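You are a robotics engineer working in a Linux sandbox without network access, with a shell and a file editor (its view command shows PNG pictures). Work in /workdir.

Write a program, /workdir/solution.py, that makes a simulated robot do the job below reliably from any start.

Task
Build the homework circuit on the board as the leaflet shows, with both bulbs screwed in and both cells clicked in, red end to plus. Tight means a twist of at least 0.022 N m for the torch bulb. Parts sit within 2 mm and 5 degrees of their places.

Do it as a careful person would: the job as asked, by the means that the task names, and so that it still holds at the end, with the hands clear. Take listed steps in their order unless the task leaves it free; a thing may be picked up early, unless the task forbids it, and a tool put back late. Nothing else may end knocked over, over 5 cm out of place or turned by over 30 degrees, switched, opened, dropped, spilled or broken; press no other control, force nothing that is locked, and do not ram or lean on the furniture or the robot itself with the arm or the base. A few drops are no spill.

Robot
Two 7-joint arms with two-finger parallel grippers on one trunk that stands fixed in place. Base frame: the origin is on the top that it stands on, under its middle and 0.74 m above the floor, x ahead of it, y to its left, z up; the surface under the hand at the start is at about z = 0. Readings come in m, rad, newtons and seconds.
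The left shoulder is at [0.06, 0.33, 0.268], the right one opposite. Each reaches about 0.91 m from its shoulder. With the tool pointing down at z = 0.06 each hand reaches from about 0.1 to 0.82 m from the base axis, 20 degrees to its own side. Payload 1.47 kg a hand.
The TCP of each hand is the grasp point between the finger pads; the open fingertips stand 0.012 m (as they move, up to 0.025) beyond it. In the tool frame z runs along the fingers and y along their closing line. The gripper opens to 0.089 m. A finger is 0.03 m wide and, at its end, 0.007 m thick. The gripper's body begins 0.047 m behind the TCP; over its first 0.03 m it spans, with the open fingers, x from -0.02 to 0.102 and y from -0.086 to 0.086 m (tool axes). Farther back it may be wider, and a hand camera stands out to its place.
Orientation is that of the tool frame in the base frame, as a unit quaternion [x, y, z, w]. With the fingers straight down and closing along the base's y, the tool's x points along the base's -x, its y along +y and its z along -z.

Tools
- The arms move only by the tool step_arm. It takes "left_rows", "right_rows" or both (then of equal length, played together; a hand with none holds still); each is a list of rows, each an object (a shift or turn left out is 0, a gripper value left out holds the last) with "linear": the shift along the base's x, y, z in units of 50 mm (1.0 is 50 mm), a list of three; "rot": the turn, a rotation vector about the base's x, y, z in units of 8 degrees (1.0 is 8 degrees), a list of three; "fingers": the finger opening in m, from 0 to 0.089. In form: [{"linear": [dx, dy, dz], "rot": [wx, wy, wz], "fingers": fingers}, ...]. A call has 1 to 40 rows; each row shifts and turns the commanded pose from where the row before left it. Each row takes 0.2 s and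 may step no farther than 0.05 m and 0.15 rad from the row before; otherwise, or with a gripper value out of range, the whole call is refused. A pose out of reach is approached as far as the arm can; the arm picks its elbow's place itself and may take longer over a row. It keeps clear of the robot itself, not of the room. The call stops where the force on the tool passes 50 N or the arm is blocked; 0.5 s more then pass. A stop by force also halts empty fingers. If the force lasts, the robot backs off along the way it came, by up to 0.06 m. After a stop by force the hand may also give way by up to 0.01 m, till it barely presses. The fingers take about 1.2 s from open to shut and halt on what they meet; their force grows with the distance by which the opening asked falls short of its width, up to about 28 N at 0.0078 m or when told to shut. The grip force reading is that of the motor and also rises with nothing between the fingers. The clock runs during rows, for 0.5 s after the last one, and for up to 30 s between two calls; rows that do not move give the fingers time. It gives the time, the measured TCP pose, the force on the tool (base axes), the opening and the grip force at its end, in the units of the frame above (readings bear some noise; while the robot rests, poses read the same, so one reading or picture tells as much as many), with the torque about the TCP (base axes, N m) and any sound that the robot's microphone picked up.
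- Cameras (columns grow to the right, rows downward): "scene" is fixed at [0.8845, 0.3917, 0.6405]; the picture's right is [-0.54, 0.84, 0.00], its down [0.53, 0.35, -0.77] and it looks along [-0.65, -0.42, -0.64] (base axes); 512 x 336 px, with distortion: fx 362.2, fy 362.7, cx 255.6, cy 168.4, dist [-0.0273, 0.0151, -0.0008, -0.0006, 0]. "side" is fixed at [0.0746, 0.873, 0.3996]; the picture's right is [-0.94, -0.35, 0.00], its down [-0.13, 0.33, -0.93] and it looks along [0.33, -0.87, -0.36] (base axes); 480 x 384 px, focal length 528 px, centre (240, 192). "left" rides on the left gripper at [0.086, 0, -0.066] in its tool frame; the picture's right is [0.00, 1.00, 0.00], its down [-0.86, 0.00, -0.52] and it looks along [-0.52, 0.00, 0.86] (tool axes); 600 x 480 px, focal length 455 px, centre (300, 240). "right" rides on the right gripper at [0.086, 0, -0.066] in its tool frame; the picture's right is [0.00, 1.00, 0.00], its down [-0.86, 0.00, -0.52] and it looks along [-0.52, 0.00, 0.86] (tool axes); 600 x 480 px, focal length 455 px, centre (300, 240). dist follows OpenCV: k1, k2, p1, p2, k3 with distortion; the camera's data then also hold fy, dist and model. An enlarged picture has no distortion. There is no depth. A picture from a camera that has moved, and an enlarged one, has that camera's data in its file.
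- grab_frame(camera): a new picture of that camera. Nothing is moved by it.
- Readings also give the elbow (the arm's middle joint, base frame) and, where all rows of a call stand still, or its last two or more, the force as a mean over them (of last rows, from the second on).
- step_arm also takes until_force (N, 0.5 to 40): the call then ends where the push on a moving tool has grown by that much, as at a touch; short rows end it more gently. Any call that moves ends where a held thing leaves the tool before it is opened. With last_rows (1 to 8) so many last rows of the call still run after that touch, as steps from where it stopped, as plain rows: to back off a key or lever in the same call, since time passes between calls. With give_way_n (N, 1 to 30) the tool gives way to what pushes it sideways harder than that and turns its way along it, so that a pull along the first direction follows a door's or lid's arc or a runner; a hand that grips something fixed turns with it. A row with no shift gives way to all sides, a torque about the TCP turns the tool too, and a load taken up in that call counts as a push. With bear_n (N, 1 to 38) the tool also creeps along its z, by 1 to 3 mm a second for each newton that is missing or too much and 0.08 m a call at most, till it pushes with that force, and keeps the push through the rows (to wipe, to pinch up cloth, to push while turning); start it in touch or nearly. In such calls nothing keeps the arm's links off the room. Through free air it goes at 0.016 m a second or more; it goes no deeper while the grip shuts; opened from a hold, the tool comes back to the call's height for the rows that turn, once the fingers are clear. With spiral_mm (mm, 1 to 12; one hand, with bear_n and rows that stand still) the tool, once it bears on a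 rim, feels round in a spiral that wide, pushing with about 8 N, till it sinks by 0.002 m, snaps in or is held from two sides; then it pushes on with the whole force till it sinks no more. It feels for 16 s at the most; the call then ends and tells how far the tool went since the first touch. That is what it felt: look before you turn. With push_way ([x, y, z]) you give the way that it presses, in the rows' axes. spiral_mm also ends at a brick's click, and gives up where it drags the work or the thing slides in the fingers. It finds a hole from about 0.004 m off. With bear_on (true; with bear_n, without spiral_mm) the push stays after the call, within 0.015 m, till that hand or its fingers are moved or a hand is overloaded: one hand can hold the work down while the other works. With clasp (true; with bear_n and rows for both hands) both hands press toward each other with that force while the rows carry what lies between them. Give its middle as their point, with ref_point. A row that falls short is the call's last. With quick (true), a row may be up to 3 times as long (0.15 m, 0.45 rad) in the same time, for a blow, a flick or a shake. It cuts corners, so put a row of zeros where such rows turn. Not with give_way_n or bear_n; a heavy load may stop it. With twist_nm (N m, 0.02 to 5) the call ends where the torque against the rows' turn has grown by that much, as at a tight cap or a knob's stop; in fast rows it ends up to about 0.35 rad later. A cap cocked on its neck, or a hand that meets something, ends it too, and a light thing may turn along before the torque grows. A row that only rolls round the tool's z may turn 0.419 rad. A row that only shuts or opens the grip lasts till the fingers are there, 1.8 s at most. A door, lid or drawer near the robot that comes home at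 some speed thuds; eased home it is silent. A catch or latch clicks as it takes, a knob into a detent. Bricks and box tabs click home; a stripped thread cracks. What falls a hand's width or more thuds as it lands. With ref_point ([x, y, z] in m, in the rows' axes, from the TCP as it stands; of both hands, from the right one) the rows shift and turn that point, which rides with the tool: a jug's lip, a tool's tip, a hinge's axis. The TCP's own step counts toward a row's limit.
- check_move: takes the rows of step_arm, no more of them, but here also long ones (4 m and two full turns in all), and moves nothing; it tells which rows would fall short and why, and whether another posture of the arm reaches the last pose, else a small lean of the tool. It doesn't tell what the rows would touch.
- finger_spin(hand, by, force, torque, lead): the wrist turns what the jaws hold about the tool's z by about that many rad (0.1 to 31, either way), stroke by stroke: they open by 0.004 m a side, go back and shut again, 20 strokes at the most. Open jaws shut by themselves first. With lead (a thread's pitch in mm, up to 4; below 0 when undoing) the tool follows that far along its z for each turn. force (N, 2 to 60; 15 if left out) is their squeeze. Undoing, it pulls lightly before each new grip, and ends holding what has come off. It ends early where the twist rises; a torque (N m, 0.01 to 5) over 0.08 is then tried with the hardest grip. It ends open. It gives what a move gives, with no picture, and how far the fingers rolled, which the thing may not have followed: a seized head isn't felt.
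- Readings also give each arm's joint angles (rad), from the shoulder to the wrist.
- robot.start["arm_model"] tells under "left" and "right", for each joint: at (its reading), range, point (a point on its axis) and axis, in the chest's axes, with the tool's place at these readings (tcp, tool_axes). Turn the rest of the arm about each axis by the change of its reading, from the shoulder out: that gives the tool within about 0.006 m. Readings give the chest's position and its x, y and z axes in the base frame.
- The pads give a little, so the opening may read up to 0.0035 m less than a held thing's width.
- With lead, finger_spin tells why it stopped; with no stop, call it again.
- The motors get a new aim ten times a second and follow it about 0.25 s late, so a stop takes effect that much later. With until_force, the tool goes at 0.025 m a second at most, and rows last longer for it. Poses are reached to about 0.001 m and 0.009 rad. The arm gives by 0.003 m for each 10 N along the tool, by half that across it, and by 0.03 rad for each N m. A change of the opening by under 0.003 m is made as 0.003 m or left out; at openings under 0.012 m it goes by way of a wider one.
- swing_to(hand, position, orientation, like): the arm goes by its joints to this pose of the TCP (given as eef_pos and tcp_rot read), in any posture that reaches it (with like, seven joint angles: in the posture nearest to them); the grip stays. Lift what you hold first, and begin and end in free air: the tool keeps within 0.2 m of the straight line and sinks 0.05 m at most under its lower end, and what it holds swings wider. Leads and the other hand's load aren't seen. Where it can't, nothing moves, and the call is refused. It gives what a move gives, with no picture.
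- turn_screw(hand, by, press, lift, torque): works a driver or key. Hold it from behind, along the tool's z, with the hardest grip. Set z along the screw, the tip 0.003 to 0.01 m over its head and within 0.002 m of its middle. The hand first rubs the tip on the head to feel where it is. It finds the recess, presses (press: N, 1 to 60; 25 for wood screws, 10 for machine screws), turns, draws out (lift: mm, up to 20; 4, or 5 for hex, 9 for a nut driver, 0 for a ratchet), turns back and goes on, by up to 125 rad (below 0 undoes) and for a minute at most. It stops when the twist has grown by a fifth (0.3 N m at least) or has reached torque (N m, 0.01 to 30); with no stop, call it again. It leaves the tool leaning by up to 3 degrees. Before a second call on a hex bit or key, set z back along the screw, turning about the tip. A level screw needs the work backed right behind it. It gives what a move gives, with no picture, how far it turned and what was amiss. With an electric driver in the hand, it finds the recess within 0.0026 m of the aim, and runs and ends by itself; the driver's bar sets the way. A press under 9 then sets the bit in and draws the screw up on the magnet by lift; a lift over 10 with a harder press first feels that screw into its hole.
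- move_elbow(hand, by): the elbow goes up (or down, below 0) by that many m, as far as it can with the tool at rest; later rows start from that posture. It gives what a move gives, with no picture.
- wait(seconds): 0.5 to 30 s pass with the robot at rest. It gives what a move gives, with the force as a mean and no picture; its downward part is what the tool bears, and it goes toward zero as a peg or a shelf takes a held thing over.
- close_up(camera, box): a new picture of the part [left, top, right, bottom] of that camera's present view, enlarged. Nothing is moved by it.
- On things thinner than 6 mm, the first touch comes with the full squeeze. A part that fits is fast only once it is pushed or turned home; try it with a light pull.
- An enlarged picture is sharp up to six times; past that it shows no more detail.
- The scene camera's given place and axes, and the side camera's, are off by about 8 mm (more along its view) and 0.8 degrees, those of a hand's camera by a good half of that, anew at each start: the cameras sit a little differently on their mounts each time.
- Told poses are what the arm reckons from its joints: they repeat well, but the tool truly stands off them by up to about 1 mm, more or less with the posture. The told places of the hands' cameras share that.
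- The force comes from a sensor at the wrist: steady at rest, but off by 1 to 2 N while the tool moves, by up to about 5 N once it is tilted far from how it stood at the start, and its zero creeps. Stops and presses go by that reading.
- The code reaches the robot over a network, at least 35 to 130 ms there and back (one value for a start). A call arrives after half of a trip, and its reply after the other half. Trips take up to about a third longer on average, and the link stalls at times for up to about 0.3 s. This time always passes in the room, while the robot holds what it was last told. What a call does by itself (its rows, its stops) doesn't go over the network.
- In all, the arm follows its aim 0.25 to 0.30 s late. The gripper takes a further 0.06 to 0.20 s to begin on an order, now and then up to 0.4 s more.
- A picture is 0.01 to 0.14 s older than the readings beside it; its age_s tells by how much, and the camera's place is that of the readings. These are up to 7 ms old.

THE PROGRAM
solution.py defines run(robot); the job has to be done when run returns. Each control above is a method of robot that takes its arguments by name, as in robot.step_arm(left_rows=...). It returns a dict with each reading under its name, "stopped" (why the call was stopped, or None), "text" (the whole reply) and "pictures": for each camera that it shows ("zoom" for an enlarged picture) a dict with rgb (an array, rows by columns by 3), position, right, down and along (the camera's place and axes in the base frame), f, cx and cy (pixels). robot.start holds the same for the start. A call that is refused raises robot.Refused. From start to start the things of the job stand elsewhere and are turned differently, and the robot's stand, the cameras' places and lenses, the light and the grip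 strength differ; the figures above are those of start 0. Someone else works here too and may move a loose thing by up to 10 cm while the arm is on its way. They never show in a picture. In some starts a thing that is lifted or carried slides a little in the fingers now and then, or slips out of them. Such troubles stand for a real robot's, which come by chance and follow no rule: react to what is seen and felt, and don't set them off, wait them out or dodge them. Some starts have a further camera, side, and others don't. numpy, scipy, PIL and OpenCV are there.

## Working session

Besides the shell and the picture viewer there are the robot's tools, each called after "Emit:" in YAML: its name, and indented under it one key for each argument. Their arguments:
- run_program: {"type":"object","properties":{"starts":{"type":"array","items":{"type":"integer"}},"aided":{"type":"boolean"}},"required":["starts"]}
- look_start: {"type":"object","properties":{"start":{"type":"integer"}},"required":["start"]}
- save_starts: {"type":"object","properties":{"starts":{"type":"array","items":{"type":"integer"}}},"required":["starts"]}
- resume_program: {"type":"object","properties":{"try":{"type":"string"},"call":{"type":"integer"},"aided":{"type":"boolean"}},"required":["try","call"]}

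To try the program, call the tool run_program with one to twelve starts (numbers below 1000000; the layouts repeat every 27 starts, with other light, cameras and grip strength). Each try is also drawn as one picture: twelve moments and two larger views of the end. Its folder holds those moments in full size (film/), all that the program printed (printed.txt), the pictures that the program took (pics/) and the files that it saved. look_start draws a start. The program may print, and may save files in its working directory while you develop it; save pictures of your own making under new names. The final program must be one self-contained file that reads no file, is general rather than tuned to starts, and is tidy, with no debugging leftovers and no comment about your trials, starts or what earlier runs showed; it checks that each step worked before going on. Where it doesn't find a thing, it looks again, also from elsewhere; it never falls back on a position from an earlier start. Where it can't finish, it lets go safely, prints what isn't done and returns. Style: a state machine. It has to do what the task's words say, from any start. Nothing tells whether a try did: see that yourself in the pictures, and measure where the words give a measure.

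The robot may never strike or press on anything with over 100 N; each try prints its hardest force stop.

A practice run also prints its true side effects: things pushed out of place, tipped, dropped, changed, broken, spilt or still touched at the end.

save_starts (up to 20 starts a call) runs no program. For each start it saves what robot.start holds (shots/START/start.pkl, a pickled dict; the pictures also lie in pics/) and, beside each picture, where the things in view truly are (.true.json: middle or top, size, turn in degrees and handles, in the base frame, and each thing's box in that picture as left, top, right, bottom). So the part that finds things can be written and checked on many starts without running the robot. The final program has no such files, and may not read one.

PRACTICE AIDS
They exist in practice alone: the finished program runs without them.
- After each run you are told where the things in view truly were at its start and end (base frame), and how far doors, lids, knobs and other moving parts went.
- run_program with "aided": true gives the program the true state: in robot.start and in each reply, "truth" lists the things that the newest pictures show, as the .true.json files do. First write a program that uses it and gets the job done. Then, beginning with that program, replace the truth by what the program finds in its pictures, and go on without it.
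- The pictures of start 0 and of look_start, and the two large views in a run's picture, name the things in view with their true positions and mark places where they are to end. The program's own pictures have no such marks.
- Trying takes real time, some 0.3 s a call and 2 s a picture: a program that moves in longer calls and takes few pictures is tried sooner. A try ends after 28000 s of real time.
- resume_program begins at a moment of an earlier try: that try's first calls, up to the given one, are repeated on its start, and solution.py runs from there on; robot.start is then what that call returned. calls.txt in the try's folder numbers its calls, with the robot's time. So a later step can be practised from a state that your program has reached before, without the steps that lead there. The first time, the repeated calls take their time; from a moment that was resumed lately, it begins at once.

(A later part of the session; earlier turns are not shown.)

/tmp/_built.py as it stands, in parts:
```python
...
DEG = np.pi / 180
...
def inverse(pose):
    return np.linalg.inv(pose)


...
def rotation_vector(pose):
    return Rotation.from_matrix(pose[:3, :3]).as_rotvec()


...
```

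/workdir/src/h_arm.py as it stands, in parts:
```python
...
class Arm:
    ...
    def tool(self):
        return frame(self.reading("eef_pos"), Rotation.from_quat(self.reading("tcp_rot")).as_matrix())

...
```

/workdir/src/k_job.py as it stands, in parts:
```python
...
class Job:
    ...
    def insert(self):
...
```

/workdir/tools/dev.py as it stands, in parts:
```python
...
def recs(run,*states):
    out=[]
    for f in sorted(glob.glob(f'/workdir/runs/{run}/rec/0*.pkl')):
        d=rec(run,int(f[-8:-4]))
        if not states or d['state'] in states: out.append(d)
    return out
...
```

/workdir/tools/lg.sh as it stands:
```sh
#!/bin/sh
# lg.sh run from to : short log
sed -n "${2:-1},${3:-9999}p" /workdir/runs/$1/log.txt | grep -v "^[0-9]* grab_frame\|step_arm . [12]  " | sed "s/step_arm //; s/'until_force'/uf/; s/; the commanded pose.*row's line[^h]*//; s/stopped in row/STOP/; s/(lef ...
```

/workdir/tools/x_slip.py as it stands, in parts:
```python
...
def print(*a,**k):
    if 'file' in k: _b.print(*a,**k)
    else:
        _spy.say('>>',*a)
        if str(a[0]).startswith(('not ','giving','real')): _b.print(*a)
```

```bash
cd /workdir && python - <<'E'
import sys; sys.path.insert(0,'tools')
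from dev import *
for run in ('028_start64','028_start57','028_start58'):
    R=recs(run,'align','grasp')
    for h in ('left','right'):
        D=[inverse(r['tools'][h])@r['view'].tool for r in R if r['cam']==h]
        if D: print(run,h,np.mean([d[:3,3]*1000 for d in D],0),np.mean([rotation_vector(d)/DEG for d in D],0),R[0]['pic']['f'],R[0]['pic']['cx'])
R=recs('028_start64','align','grasp')
for r in R[:5]:
    print(r['n'],r['state'],r['tools']['left'][:3,3]*1000,r['view'].tool[:3,3]*1000,r['aims']['left'][:3,3]*1000,None if r['hold'] is None else r['hold'][:3,3]*1000)
E
W=190 tools/lg.sh 028_start57 673 716
```

```text
028_start64 left [-1.856 -0.007  2.86 ] [-0.015 -0.003 -0.024] 454.6 300.0
028_start57 left [-0.194 -0.166  0.049] [-0.035  0.004  0.069] 454.6 300.0
028_start57 right [-2.641 -0.017  4.022] [ 0.017 -0.006  0.087] 454.6 300.0
028_start58 left [ 0.24  -0.137 -0.02 ] [ 0.014 -0.012  0.079] 454.6 300.0
028_start58 right [ 0.13  -0.337 -0.135] [-0.005  0.022  0.061] 454.6 300.0
167 grasp [ 230.1 -214.6   30.9] [ 227.425 -215.456   28.377] [ 229.771 -214.871   30.19 ] [ 4.586 -0.    21.706]
172 align [385.3  -1.8  96.8] [385.052   0.195  94.623] [385.219  -1.395  97.153] [ 6.409 -0.    19.342]
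175 align [384.7   0.4  60.2] [384.459   2.512  57.966] [384.327   0.56   60.156] [ 6.849 -0.21  19.245]
182 align [385.   -1.1  97.2] [385.036   0.804  95.102] [385.219  -1.395  97.153] [ 6.806 -0.216 19.254]
185 align [384.2  -0.3  60.5] [384.171   1.595  57.981] [384.664   0.05   60.376] [ 6.303 -0.12  19.39 ]
== approach t=2248 link right G(180, 0, 0.0, room=0.0045) slot cost 0.4 [0.209 0.174 0.008] -> [0.349 0.026 0.02 ]
945 swing r [ 0.529 -0.351  0.314] self [0.183, 0.291] dq 0.19
   part link hits 86/89 sure 0.97 moved [-2.7  0.9 -0.1] [-0.  -0.  -0.5] err [-3.1 -0.5 -0.1] yaw 61.4/61.0
== grasp t=2270
951 r 15 {uf: 4.0} [0.2066, 0.1722, 0.0293] F [0.7, 0.9, 0.5] gap 0.0269 0.1 
956 r 7  [0.2072, 0.1723, 0.0852] F [0.8, 0.8, 0.1] gap 0.0179 28.2 
== carry t=2284
== align t=2287
   part link hits 64/77 sure 0.83 moved [-0.1  0.2 -0. ] [-0. -0. -0.] err [-1.9 -0.4 -0.1] yaw 0.1/0.0
   part link hits 73/77 sure 0.95 moved [-1.6  0.2 -1.8] [-0.   0.1 -0. ] err [-3.3 -0.5 -1.8] yaw 0.1/0.0
   board share 0.91 n 46 moved [-0.8 -0.8 -0.2] [-0.01  0.05  0.06]
960 r 11 {uf: 4.0} [0.3452, 0.0244, 0.0571] F [0.5, 0.8, 0.1] gap 0.0179 28.1 
   part link hits 61/77 sure 0.79 moved [-0.1  0.2 -0. ] [-0. -0. -0.] err [-1.9 -0.4  0.1] yaw 0.1/0.0
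   part link hits 71/77 sure 0.92 moved [-1.4  0.1 -1.6] [-0. -0. -0.] err [-3.2 -0.4 -1.4] yaw 0.1/0.0
   board share 0.93 n 54 moved [-1.2 -0.7 -0.1] [-0.08  0.03  0.07]
963 r 2 {uf: 4.0} [0.347, 0.025, 0.0557] F [0.6, 0.7, 0.3] gap 0.0179 27.7 
== insert t=2299
964 r 19 {uf: 4.0} [0.3476, 0.0248, 0.0419] F [0.8, 0.7, 1.1] gap 0.0179 28.1 STOP 17 forcehe tool got
965 r 3 {'bear_n': 6, 'spiral_mm': 4, 'push_way': [0, 0, -1]} [0.3477, 0.025, 0.0416] F [-0.2, -1.2, 8.6] gap 0.0179 27.7  the right tool went since the first touch: [-0.0001, -0.0003, -0.00
>> insert: the link did not go into its place
== recover t=2338
966 r 4  [0.3463, 0.0247, 0.0676] F [0.5, 1.0, -0.1] gap 0.0179 27.9 
== carry t=2340
== align t=2342
   part link hits 68/77 sure 0.88 moved [-0.1  0.1 -0. ] [-0. -0. -0.] err [-1.5  0.6 -0.3] yaw 0.0/0.0
   part link hits 73/77 sure 0.95 moved [-1.5 -0.  -1.6] [-0.   0.3 -0. ] err [-2.9  0.5 -1.8] yaw 0.0/0.0
   board share 0.90 n 49 moved [-1.  -0.6 -0.2] [-0.01  0.07  0.06]
970 r 11 {uf: 4.0} [0.3442, 0.0243, 0.0567] F [0.4, 1.1, 0.2] gap 0.0179 28.0 
   part link hits 68/77 sure 0.88 moved [-0.1  0.  -0. ] [-0. -0. -0.] err [-1.8  0.5  0.7] yaw 0.0/0.0
   part link hits 71/77 sure 0.92 moved [-1.2 -0.  -1.3] [-0.   0.2 -0. ] err [-3.   0.4 -0.6] yaw 0.0/0.0
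   board share 0.91 n 54 moved [-1.4 -0.8 -0. ] [-0.01 -0.03  0.09]
973 r 2 {uf: 4.0} [0.3476, 0.025, 0.0565] F [0.6, 0.9, 0.2] gap 0.0179 28.0 
== insert t=2354
```

```bash
cd /workdir; ls; wc -l src/*.py; cat build.sh
```

```text
build.sh
pics
runs
shots
solution.py
src
start0
tools
viz
   101 src/a_frames.py
   166 src/b_things.py
   168 src/c_kinematics.py
   121 src/d_views.py
   162 src/e_fit.py
   237 src/f_find.py
   166 src/g_room.py
   234 src/h_arm.py
   318 src/i_plan.py
   161 src/j_scout.py
   364 src/k_job.py
  2198 total
#!/bin/sh
# build.sh [debug [RUN RECNUMBER CALL | - - -] [extra.py]]
cd /workdir; cat src/[a-y]_*.py > solution.py
if [ "$1" = debug ]; then cat tools/debug_tail.py >> solution.py
 if [ -n "$2" ] && [ "$2" != - ]; then echo "_RESUME=('$2',$3,$4)" >> solution.py; else echo "_RESUME=None" >> solution.py; fi
 [ -n "$5" ] && cat $5 >> solution.py
fi
python -c "import ast;ast.parse(open('solution.py').read())"; wc -l solution.py
```

```bash
cd /workdir; cat src/a_frames.py src/b_things.py src/c_kinematics.py src/d_views.py
```

```text
"""Builds the homework circuit: blocks onto their pins, cells into their cradles, bulbs into their sockets.

The hand cameras survey the table and are calibrated on the board. A state machine then takes the parts in the
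leaflet's order. Each part is looked at before it is gripped, measured in the fingers, pushed home under force
control and checked. Lengths are in m, angles in rad, and a pose is a 4 x 4 matrix in the base frame.
"""
import itertools
from collections import Counter
from contextlib import contextmanager
from dataclasses import dataclass, field

import cv2
import numpy as np
from scipy import ndimage
from scipy.sparse.csgraph import dijkstra
from scipy.spatial.transform import Rotation

# ---------------------------------------------------------------------------------------------------------------------
# Frames
# ---------------------------------------------------------------------------------------------------------------------

DEG = np.pi / 180


def frame(position=(0, 0, 0), rotation=np.eye(3)):
    pose = np.eye(4)
    pose[:3, :3] = rotation
    pose[:3, 3] = position
    return pose


def shift(x=0.0, y=0.0, z=0.0):
    return frame((x, y, z))


def turn(x=0.0, y=0.0, z=0.0):
    """The turn with this rotation vector."""
    return frame(rotation=cv2.Rodrigues(np.array([x, y, z], float))[0])


def nudge(six):
    """The pose made of a shift and a rotation vector."""
    return shift(*six[:3]) @ turn(*six[3:])


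def inverse(pose):
    return np.linalg.inv(pose)


def apply(pose, points):
    return np.asarray(points) @ np.swapaxes(pose[..., :3, :3], -1, -2) + pose[..., None, :3, 3]


def rotation_vector(pose):
    return Rotation.from_matrix(pose[:3, :3]).as_rotvec()


def heading(pose):
    return np.arctan2(pose[1, 0], pose[0, 0])


def close_to(a, b, distance, angle):
    return np.linalg.norm(a[:3, 3] - b[:3, 3]) < distance and np.linalg.norm(rotation_vector(inverse(a) @ b)) < angle


def unit(vectors):
    return vectors / np.maximum(np.linalg.norm(vectors, axis=-1, keepdims=True), 1e-12)


def beside(target, bearing, distance, height):
    return target + (distance * np.cos(bearing), distance * np.sin(bearing), height)


@dataclass
class Box:
    pose: np.ndarray
    half: np.ndarray

    @classmethod
    def between(cls, low, high):
        low, high = np.array(low), np.array(high)
        return cls(frame((low + high) / 2), abs(high - low) / 2)

    def moved(self, pose):
        return Box(pose @ self.pose, self.half)

    def corners(self):
        return apply(self.pose, np.array(list(itertools.product((-1, 1), repeat=3))) * self.half)

    def distance(self, points):
        beyond = abs((points - self.pose[:3, 3]) @ self.pose[:3, :3]) - self.half
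        return np.linalg.norm(np.maximum(beyond, 0), axis=-1) + np.minimum(beyond.max(-1), 0)

    def hides(self, points, eye):
        """Which of the points the box hides from the eye."""
        start = (points - self.pose[:3, 3]) @ self.pose[:3, :3]
        way = unit((eye - points) @ self.pose[:3, :3]) + 1e-12
        a, b = (-self.half - start) / way, (self.half - start) / way
        return np.maximum(a, b).min(-1) > np.maximum(np.minimum(a, b).max(-1), 0) + 2e-4


# ---------------------------------------------------------------------------------------------------------------------
# The board and the parts
# ---------------------------------------------------------------------------------------------------------------------
# The board's frame lies in the middle of its top, with x toward the cradles. A part's frame lies in the middle of its
# body or its glass, with x along it: toward a cell's red end and toward a bulb's thread.

BOARD_TOP = 0.012
BOARD_HALF = np.array([0.1, 0.135])
PITCH = 0.07
STRIP_WIDTH = 0.006
STRIP_LENGTH = 0.021
PIN_SIZE = (0.002, 0.01)
CRADLES = ((0.07, 0.0), (0.07, 0.07))
CRADLE_BOXES = [Box.between((x - 0.0095, y - 0.0295, 0), (x + 0.0095, y + 0.0295, 0.0155)) for x, y in CRADLES]
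CRADLE_WALLS = [Box.between((x - 0.0085, y + end * 0.026, 0), (x + 0.0085, y + end * 0.0295, 0.016))
                for x, y in CRADLES for end in (-1, 1)]
BLOCK_HALF = np.array([0.025, 0.009, 0.008])
CELL_RADIUS = 0.007
GLASS_RADIUS = 0.0075
BULB_FOOT = 0.0203
SOCKET_RIM = 0.018
RACK_FLOOR = 0.005


def board_strips():
    """The node and the direction of each brass strip."""
    nodes = [np.array([i, j, 0]) * PITCH for i in (-1, 0, 1) for j in (-1.5, -0.5, 0.5, 1.5)]
    for node, other in itertools.permutations(nodes, 2):
        middle = (node + other)[:2] / 2
        if np.linalg.norm(other - node) < 1.1 * PITCH and not any(np.allclose(middle, place) for place in CRADLES):
            yield node, unit(other - node)


STRIPS = list(board_strips())
PINS = np.array([(node + 0.018 * way)[:2] for node, way in STRIPS])


@dataclass
class Solid:
    """A convex piece of one colour."""
    colour: str
    points: np.ndarray

    def __post_init__(self):
        self.box = Box.between(self.points.min(0), self.points.max(0))


def rod(colour, axis, profile, centre=(0, 0, 0)):
    """A solid of revolution about a part's axis; the profile lists (place along the axis, radius)."""
    rings = [(along, radius * np.cos(a), radius * np.sin(a))
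             for along, radius in profile for a in np.arange(0, 360, 15) * DEG]
    return Solid(colour, np.roll(rings, axis, axis=1) + centre)


def block(colour, *fittings):
    eyelets = [rod("brass", 2, [(BLOCK_HALF[2], 0.0042)], (x, 0, 0)) for x in (-0.017, 0.017)]
    return [Solid(colour, Box(np.eye(4), BLOCK_HALF).corners()), *fittings, *eyelets]


SOLIDS = {
    "switch": block("red", rod("pale", 2, [(0.008, 0.0075), (0.011, 0.0075)]),
                    rod("pale", 2, [(0.011, 0.005), (0.018, 0.005), (0.019, 0.0045)])),
    "resistor": block("green", rod("pale", 0, [(-0.009, 0.0032), (0.009, 0.0032)], (0, 0, 0.0114))),
    "holder": block("yellow", rod("brass", 2, [(0.008, 0.007), (SOCKET_RIM, 0.007)])),
    "link": block("blue"),
    "cell": [rod("blue", 0, [(-0.025, CELL_RADIUS), (0.0098, CELL_RADIUS)]),
             rod("red", 0, [(0.0098, 0.0072), (0.023, 0.0072)])],
    "bulb": [rod("pale", 0, [(-0.0087, 0.0045), (-0.008, 0.0062), (-0.0068, 0.0072), (-0.005, GLASS_RADIUS),
                             (0.005, GLASS_RADIUS), (0.009, 0.0048)]),
             rod("pale", 0, [(0.009, 0.0045), (0.0194, 0.0045), (BULB_FOOT, 0.0036)])],
}
ROUND = ("cell", "bulb")

# The points of each part that the pads may meet.
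BODIES = {kind: np.concatenate([solid.points for solid in solids]) for kind, solids in SOLIDS.items()}
BODIES["cell"] = rod("blue", 0, [(-0.025, CELL_RADIUS), (0.025, CELL_RADIUS)]).points


def extent(kind):
    """The box round a part, in its own frame."""
    return Box.between(BODIES[kind].min(0), BODIES[kind].max(0))


def resting(kind, pose):
    """The pose moved up or down till the part touches the table."""
    return shift(z=-apply(pose, BODIES[kind])[:, 2].min()) @ pose


def lyings(kind):
    """How a part may lie on the table: the right way up, on its ends, on its sides, upside down."""
    if kind == "bulb":
        return [shift(z=0.0072) @ turn(y=-3 * DEG)]
    rolls = {"cell": (), "link": (90, -90, 180)}.get(kind, (90, -90))
    turns = [turn(y=pitch * DEG) for pitch in (0, 90, -90)] + [turn(x=roll * DEG) for roll in rolls]
    return [resting(kind, pose) for pose in turns]


LYINGS = {kind: lyings(kind) for kind in SOLIDS}


@dataclass(eq=False)
class Part:
    kind: str
    pose: np.ndarray

    def boxes(self):
        return [solid.box.moved(self.pose) for solid in SOLIDS[self.kind] if solid.box.half.min() > 1e-4]

    @property
    def lying(self):
        """The way to lie on the table that is nearest to how the part lies."""
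        return max(LYINGS[self.kind], key=lambda lying: lying[2, :3] @ self.pose[2, :3])

    @property
    def tipped(self):
        return self.lying is not LYINGS[self.kind][0]

    @property
    def raised(self):
        return (self.pose - self.lying)[2, 3] > 0.65 * RACK_FLOOR

    def flattened(self):
        """The part's pose if it lay flat on the table."""
        return shift(*self.pose[:2, 3]) @ turn(z=heading(self.pose @ inverse(self.lying))) @ self.lying

    def lies_flat(self):
        """Whether the part lies about flat on the table, or seems to lie even lower."""
        span, flat = extent(self.kind), self.flattened()
        pose = shift(z=max((flat - self.pose)[2, 3], 0)) @ self.pose
        return abs(span.moved(flat).corners() - span.moved(pose).corners()).max() < 0.0025


@dataclass(eq=False)
class Slot:
    """A place of the circuit.

    It has the leaflet's step, its part's final pose in the board's frame, and the height above that pose at which the
    part comes to rest before it is clicked or screwed home.
    """
    step: int
    kind: str
    pose: np.ndarray
    entry: float = 0.0
    part: Part = None
    done: bool = False

    def __str__(self):
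        return f"the {self.kind} at ({self.pose[0, 3]:.3f}, {self.pose[1, 3]:.3f}) on the board"


def circuit():
    """The places in the order of the leaflet's steps."""
    along_x, along_y = np.eye(4), turn(z=-90 * DEG)
    blocks = [(2, "switch", 0.07, -0.07, along_y), (2, "resistor", -0.035, -0.035, along_x),
              (2, "holder", 0, 0, along_y), (2, "holder", -0.07, 0, along_y),
              (3, "link", 0.035, 0.105, along_x), (3, "link", 0, 0.07, along_y), (3, "link", -0.035, 0.035, along_x),
              (3, "link", 0, -0.07, along_y), (3, "link", 0.035, -0.105, along_x)]
    return ([Slot(step, kind, shift(x, y, BLOCK_HALF[2]) @ way) for step, kind, x, y, way in blocks]
            + [Slot(4, "cell", shift(x, y, 0.011) @ along_y, 0.0055) for x, y in CRADLES]
            + [Slot(4, "bulb", shift(x, y, 0.016 + BULB_FOOT) @ turn(y=90 * DEG), 0.004)
               for _, kind, x, y, _ in blocks if kind == "holder"])


NEEDED = Counter(slot.kind for slot in circuit())


# ---------------------------------------------------------------------------------------------------------------------
# Kinematics
# ---------------------------------------------------------------------------------------------------------------------

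TOOL_DOWN = turn(y=np.pi)
CAMERA_MOUNT = shift(0.0865, 0, -0.0661) @ turn(z=90 * DEG) @ turn(x=-31.14 * DEG)
WIDE_OPEN = 0.089

# Balls (x, y, z from the shoulder, radius) over the right arm's second to sixth link in the zero posture.
# The left arm is its mirror image.
LINK_BALLS = (
    [(0, 0, 0, 0.055), (0, 0.045, 0, 0.052), (0, 0.085, 0, 0.053), (0, 0.088, 0.06, 0.05), (0, 0.085, 0.125, 0.052),
     (0, 0.04, 0.125, 0.05), (0, 0, 0.125, 0.05), (0, 0, 0.18, 0.048)],
    [(0.008, 0, 0.235, 0.05), (0.052, 0.025, 0.293, 0.05), (0.052, -0.02, 0.293, 0.05)],
    [(0.052, -0.072, 0.293, 0.05), (0.015, -0.072, 0.34, 0.048), (-0.025, -0.07, 0.38, 0.05),
     (-0.025, -0.025, 0.38, 0.048), (-0.025, 0.01, 0.38, 0.046), (-0.025, 0, 0.43, 0.046)],
    [(-0.025, 0, 0.475, 0.045), (-0.025, -0.015, 0.525, 0.045), (-0.025, -0.045, 0.58, 0.042),
     (-0.025, -0.045, 0.636, 0.046)],
    [(-0.025, 0.02, 0.636, 0.047), (-0.065, 0, 0.636, 0.046)])
UPPER_ARM, LOWER_ARM = slice(0, 8), slice(19, None)


def fingertip(gap):
    """How far the fingertips stand beyond the TCP."""
    return np.interp(gap, (0, 0.018, 0.032, 0.05, 0.089), (0.0246, 0.0252, 0.0248, 0.023, 0.0123))


def finger_boxes(gap):
    tip = fingertip(gap)
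    steps = ((tip, tip - 0.012, 0.007), (tip - 0.012, tip - 0.04, 0.013), (tip - 0.04, tip - 0.075, 0.022))
    return [Box.between((-0.0155, side * gap / 2, far), (0.0155, side * (gap / 2 + thick), near))
            for side in (-1, 1) for far, near, thick in steps]


def hand_balls(gap):
    """The hand as balls (x, y, z, radius) in the tool frame."""
    tip = fingertip(gap)
    knuckle = np.array([gap / 2 + 0.009, tip - 0.047])
    crank = np.array([0.04 + 0.36 * gap, -0.04 - 0.3 * gap])
    balls = []
    for side in (-1, 1):
        balls += [(x, side * (gap / 2 + 0.0035), tip - z, 0.0035)
                  for x in (-0.0125, -0.006, 0, 0.006, 0.0125) for z in (0.003, 0.01)]
        balls += [(x, side * (gap / 2 + 0.0065), tip - z, 0.0065)
                  for x in (-0.0095, 0, 0.0095) for z in (0.018, 0.028, 0.038)]
        balls += [(x, side * y, z, 0.012) for x in (-0.007, 0.007) for y, z in np.linspace(knuckle, crank, 4)]
        balls += [(0, side * 0.026, z, radius) for z, radius in ((-0.072, 0.028), (-0.1, 0.031), (-0.13, 0.035))]
    balls += [(0, 0, z, 0.043) for z in (-0.155, -0.185, -0.215, -0.25, -0.28)]
    balls += [(-0.04, 0, -0.09, 0.021), (-0.04, 0, -0.108, 0.021)]
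    balls += [(0.095, 0, -0.079, 0.022), (0.072, 0, -0.095, 0.018), (0.048, 0, -0.11, 0.018)]
    return np.array(balls)


def guard_balls(gap):
    """The coarser balls by which the robot keeps its hand off the arms' bases."""
    pairs = ((gap / 2 - 0.002, 0.0136, 0.019), (0.048 + 0.25 * gap, -0.046, 0.013))
    return np.array([(0, side * y, z, radius) for side in (-1, 1) for y, z, radius in pairs]
                    + [(0.077, 0, -0.0845, 0.032), (0.01, 0, -0.113, 0.068)])


def angle_about(axis, a, b):
    """The turn about the axis that takes direction a toward direction b."""
    return np.arctan2(np.cross(a, b) @ axis, (a * b).sum(-1) - (a @ axis) * (b @ axis))


def two_turns(outer, inner, a, b, sign):
    """The turns about two axes at right angles that take vector a to vector b."""
    along_outer, along_inner = b @ outer, a @ inner
    rest = (a * a).sum(-1) - along_outer ** 2 - along_inner ** 2
    across = sign * np.sqrt(np.where(rest >= 0, rest, np.nan))
    middle = (along_outer[:, None] * outer + along_inner[:, None] * inner
              + across[:, None] * np.cross(outer, inner))
    return angle_about(outer, middle, b), angle_about(inner, a, middle)


def crossing(point_a, axis_a, point_b, axis_b):
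    along = np.linalg.lstsq(np.stack([axis_a, -axis_b], 1), point_b - point_a, rcond=None)[0]
    return point_a + along[0] * axis_a


class Chain:
    """The seven joints of one arm, reckoned from the posture in which they all read zero."""

    def __init__(self, start, hand):
        model = start["arm_model"][hand]
        chest = frame(start["chest position"], np.array(start["chest axes"]).T)
        self.low, self.high = np.array(model["range"]).T
        self.set_axes(apply(chest, model["point"]), unit(np.array(model["axis"]) @ chest[:3, :3].T))
        back = self.links(-np.array(model["at"]))
        self.tool = back[6] @ chest @ frame(model["tcp"], np.array(model["tool_axes"]).T)
        self.set_axes(apply(back, self.points[:, None])[:, 0], (back[:, :3, :3] @ self.axes[..., None])[..., 0])
        self.shoulder = crossing(self.points[0], self.axes[0], self.points[1], self.axes[1])
        self.wrist = crossing(self.points[4], self.axes[4], self.points[5], self.axes[5])
        self.elbow = self.points[3] + self.axes[3] * ((self.shoulder - self.points[3]) @ self.axes[3])
        self.link_balls = [np.array(balls) * (1, -np.sign(self.shoulder[1]), 1, 1) for balls in LINK_BALLS]

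    def set_axes(self, points, axes):
        self.points, self.axes = points, axes
        self.twists = np.zeros((7, 4, 4))
        self.twists[:, :3, :3] = np.cross(np.eye(3), axes[:, None])
        self.twists[:, :3, 3] = np.cross(points, axes)

    def joint(self, index, angle):
        twist, angle = self.twists[index], np.asarray(angle)[..., None, None]
        return np.eye(4) + np.sin(angle) * twist + (1 - np.cos(angle)) * (twist @ twist)

    def links(self, postures):
        """How each link has moved from the zero posture; the first index is the link."""
        return np.array(list(itertools.accumulate((self.joint(i, postures[..., i]) for i in range(7)), np.matmul)))

    def tool_pose(self, postures):
        return self.links(postures)[6] @ self.tool

    def postures(self, tool):
        """The postures that give this tool pose, in steps of the last joint."""
        rolls = np.arange(-170, 171, 5) * DEG
        roll = np.tile(rolls, 4)
        wrist_sign = np.repeat((1, -1, 1, -1), len(rolls))
        shoulder_sign = np.repeat((1, 1, -1, -1), len(rolls))
        sixth = tool @ inverse(self.tool) @ self.joint(6, -roll)
        span = apply(inverse(sixth), [self.shoulder])[:, 0] - self.wrist
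        upper, fore = self.shoulder - self.elbow, self.wrist - self.elbow
        cosine = (upper @ upper + fore @ fore - (span * span).sum(-1)) / (2 * np.sqrt((upper @ upper) * (fore @ fore)))
        bend = angle_about(self.axes[3], fore, upper) - np.arccos(np.where(abs(cosine) <= 1, cosine, np.nan))
        target = apply(self.joint(3, -bend), [self.shoulder])[:, 0] - self.wrist
        q5, q6 = two_turns(self.axes[4], self.axes[5], span, target, wrist_sign)
        third = (sixth @ self.joint(5, -q6) @ self.joint(4, -q5) @ self.joint(3, -bend))[:, :3, :3]
        q1, q2 = two_turns(self.axes[0], self.axes[1], np.tile(self.axes[2], (len(roll), 1)), third @ self.axes[2],
                           shoulder_sign)
        rest = (self.joint(1, -q2) @ self.joint(0, -q1))[:, :3, :3] @ third
        q3 = angle_about(self.axes[2], self.axes[1], rest @ self.axes[1])
        found = (np.stack([q1, q2, q3, bend, q5, q6, roll], 1) - self.low) % (2 * np.pi) + self.low
        return found[self.allows(found)]

    def allows(self, postures):
        return ((postures > self.low + 0.06) & (postures < self.high - 0.06)).all(-1)

    def along(self, posture, tools):
        """The postures that take the tool through these poses with the least movement, as far as it gets."""
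        found = [posture]
        for tool in tools:
            for _ in range(4):
                links = self.links(posture)
                now = links[6] @ self.tool
                miss = np.append((tool - now)[:3, 3], rotation_vector(tool @ inverse(now)))
                axes = (links[:, :3, :3] @ self.axes[..., None])[..., 0]
                levers = now[:3, 3] - apply(links, self.points[:, None])[:, 0]
                posture = posture + np.linalg.lstsq(np.hstack([np.cross(axes, levers), axes]).T, miss, rcond=None)[0]
            if abs(miss).max() > 0.001 or abs(posture - found[-1]).max() > 0.7 or not self.allows(posture):
                break
            found.append(posture)
        return np.array(found)

    def strain(self, postures):
        """How awkward postures are: twisted, stretched or near a joint's stop."""
        room = np.minimum(postures - self.low, self.high - postures)
        return (0.5 * postures[..., 2] ** 2 + 0.25 * postures[..., 4] ** 2
                + 12 * (np.maximum(0.45 - room, 0) ** 2).sum(-1) + 6 * np.maximum(1.0 - postures[..., 3], 0) ** 2
                + np.maximum(-postures[..., 5], 0))

    def balls(self, postures, in_hand):
        """Centres and radii of balls that cover the moving links and what rides on the tool."""
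        links = self.links(postures)
        centres = [apply(link, balls[:, :3] + self.shoulder) for link, balls in zip(links[1:], self.link_balls)]
        centres.append(apply(links[6] @ self.tool, in_hand[:, :3]))
        return np.concatenate(centres, -2), np.concatenate([*self.link_balls, in_hand])[:, 3]


# ---------------------------------------------------------------------------------------------------------------------
# Pictures and the board in them
# ---------------------------------------------------------------------------------------------------------------------


@dataclass
class Camera:
    """What is learnt about a camera: how it sits off its told place, and the gains that balance its colours."""
    offset: np.ndarray = field(default_factory=lambda: np.eye(4))
    gains: np.ndarray = field(default_factory=lambda: np.ones(3, np.float32))


class View:
    def __init__(self, picture, camera, gap=None):
        self.rgb = np.asarray(picture["rgb"], np.uint8)
        self.told = frame(picture["position"], np.array([picture["right"], picture["down"], picture["along"]]).T)
        self.told[:3, :3] = Rotation.from_matrix(self.told[:3, :3]).as_matrix()
        self.lens = np.diag([picture["f"], picture["f"], 1.0])
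        self.lens[:2, 2] = picture["cx"] - 0.5, picture["cy"] - 0.5
        self.size = np.array(self.rgb.shape[1::-1])
        self.camera, self.gap = camera, gap

    @property
    def pose(self):
        return self.told @ self.camera.offset

    @property
    def eye(self):
        return self.pose[:3, 3]

    @property
    def tool(self):
        return self.told @ inverse(CAMERA_MOUNT)

    def fingers(self):
        return [] if self.gap is None else [box.moved(self.tool) for box in finger_boxes(self.gap)]

    def colours(self):
        return self.rgb * self.camera.gains

    def project(self, points, pose=None):
        pose = self.pose if pose is None else pose
        rays = (points - pose[:3, 3]) @ pose[:3, :3] @ self.lens.T
        return rays[..., :2] / np.maximum(rays[..., 2:], 1e-4)

    def pixels(self, length, pose):
        """How many pixels a length spans at a thing's distance."""
        return length * self.lens[0, 0] / np.linalg.norm(pose[:3, 3] - self.eye)

    def shows(self, pixels, border=0):
        return ((pixels >= border) & (pixels <= self.size - 1 - border)).all(-1)

    def at(self, pixels):
        """The colours at those of the pixels that lie in the picture."""
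        columns, rows = np.round(pixels[self.shows(pixels)]).astype(int).T
        return self.rgb[rows, columns].astype(np.float32)

    def on_level(self, pixels, height):
        """The points at this height that the pixels show."""
        rays = np.insert(np.asarray(pixels, float), 2, 1, axis=-1) @ inverse(self.lens).T @ self.pose[:3, :3].T
        return self.eye + rays * (height - self.eye[2]) / np.minimum(rays[..., 2:], -1e-6)

    def plan(self, image, origin, step, shape, height, blank=0):
        """The image laid onto a level grid whose rows run along x and whose columns run along y."""
        grid = np.array([[0, step, origin[0]], [step, 0, origin[1]], [0, 0, height], [0, 0, 1]])
        warp = self.lens @ (inverse(self.pose) @ grid)[:3]
        flat = cv2.warpPerspective(image, warp, tuple(shape[::-1]), flags=cv2.INTER_LINEAR | cv2.WARP_INVERSE_MAP,
                                   borderValue=blank)
        flat[np.add.outer(np.arange(shape[0]) * warp[2, 1], np.arange(shape[1]) * warp[2, 0]) < -warp[2, 2]] = blank
        return flat


def silhouettes(view, boxes, margin):
    mask = np.zeros(view.rgb.shape[:2], np.uint8)
    for box in boxes:
        corners = Box(box.pose, box.half + margin).corners()
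        if ((corners - view.eye) @ view.pose[:3, 2]).min() > 0.01:
            cv2.fillConvexPoly(mask, cv2.convexHull(np.round(view.project(corners)).astype(np.int32)), 1)
    return mask > 0


def board_template(step, yaw):
    """The board as its blue light shows it, on a grid like that of View.plan."""
    fine = step / 3
    image = np.full((3 * (2 * int(0.175 / step) + 1),) * 2, 0.15, np.float32)

    def paint(box, value):
        corners = box.moved(turn(z=yaw)).corners()[:, 1::-1] / fine + (len(image) - 1) / 2
        cv2.fillConvexPoly(image, cv2.convexHull(np.round(corners).astype(np.int32)), value)

    paint(Box(np.eye(4), np.append(BOARD_HALF, 0)), 1.0)
    for node, way in STRIPS:
        across = np.cross((0, 0, 1), way) * STRIP_WIDTH / 2
        paint(Box.between(node - across, node + way * STRIP_LENGTH + across), 0.2)
    for box in CRADLE_BOXES:
        paint(box, 0.0)
    return cv2.resize(image, None, fx=1 / 3, fy=1 / 3, interpolation=cv2.INTER_AREA)


def find_board(view, near=None):
    """The board's rough pose in a view and how well it matches, searched everywhere or near a known pose."""
    if near is None:
        step, origin, span, yaws = 0.004, np.array([-0.15, -1.0]), (1.1, 2.0), np.arange(-180, 180, 4) * DEG
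    else:
        step, origin, span, yaws = 0.002, near[:2, 3] - 0.24, (0.48, 0.48), heading(near) + np.arange(-6, 7) * DEG
    flat = view.plan(view.rgb[..., 2].astype(np.float32), origin, step, (np.array(span) / step).astype(int), BOARD_TOP)

    def detail(image):
        return image - cv2.GaussianBlur(image, None, 0.012 / step)

    flat, best = detail(flat), (None, -1.0)
    flat[::2, ::2] += 0.5
    for yaw in yaws:
        template = detail(board_template(step, yaw))
        _, score, _, corner = cv2.minMaxLoc(cv2.matchTemplate(flat, template, cv2.TM_CCOEFF_NORMED))
        if score > best[1]:
            x, y = origin + (np.array(corner[::-1]) + len(template) // 2) * step
            best = (shift(x, y, BOARD_TOP) @ turn(z=yaw), score)
    return best
```

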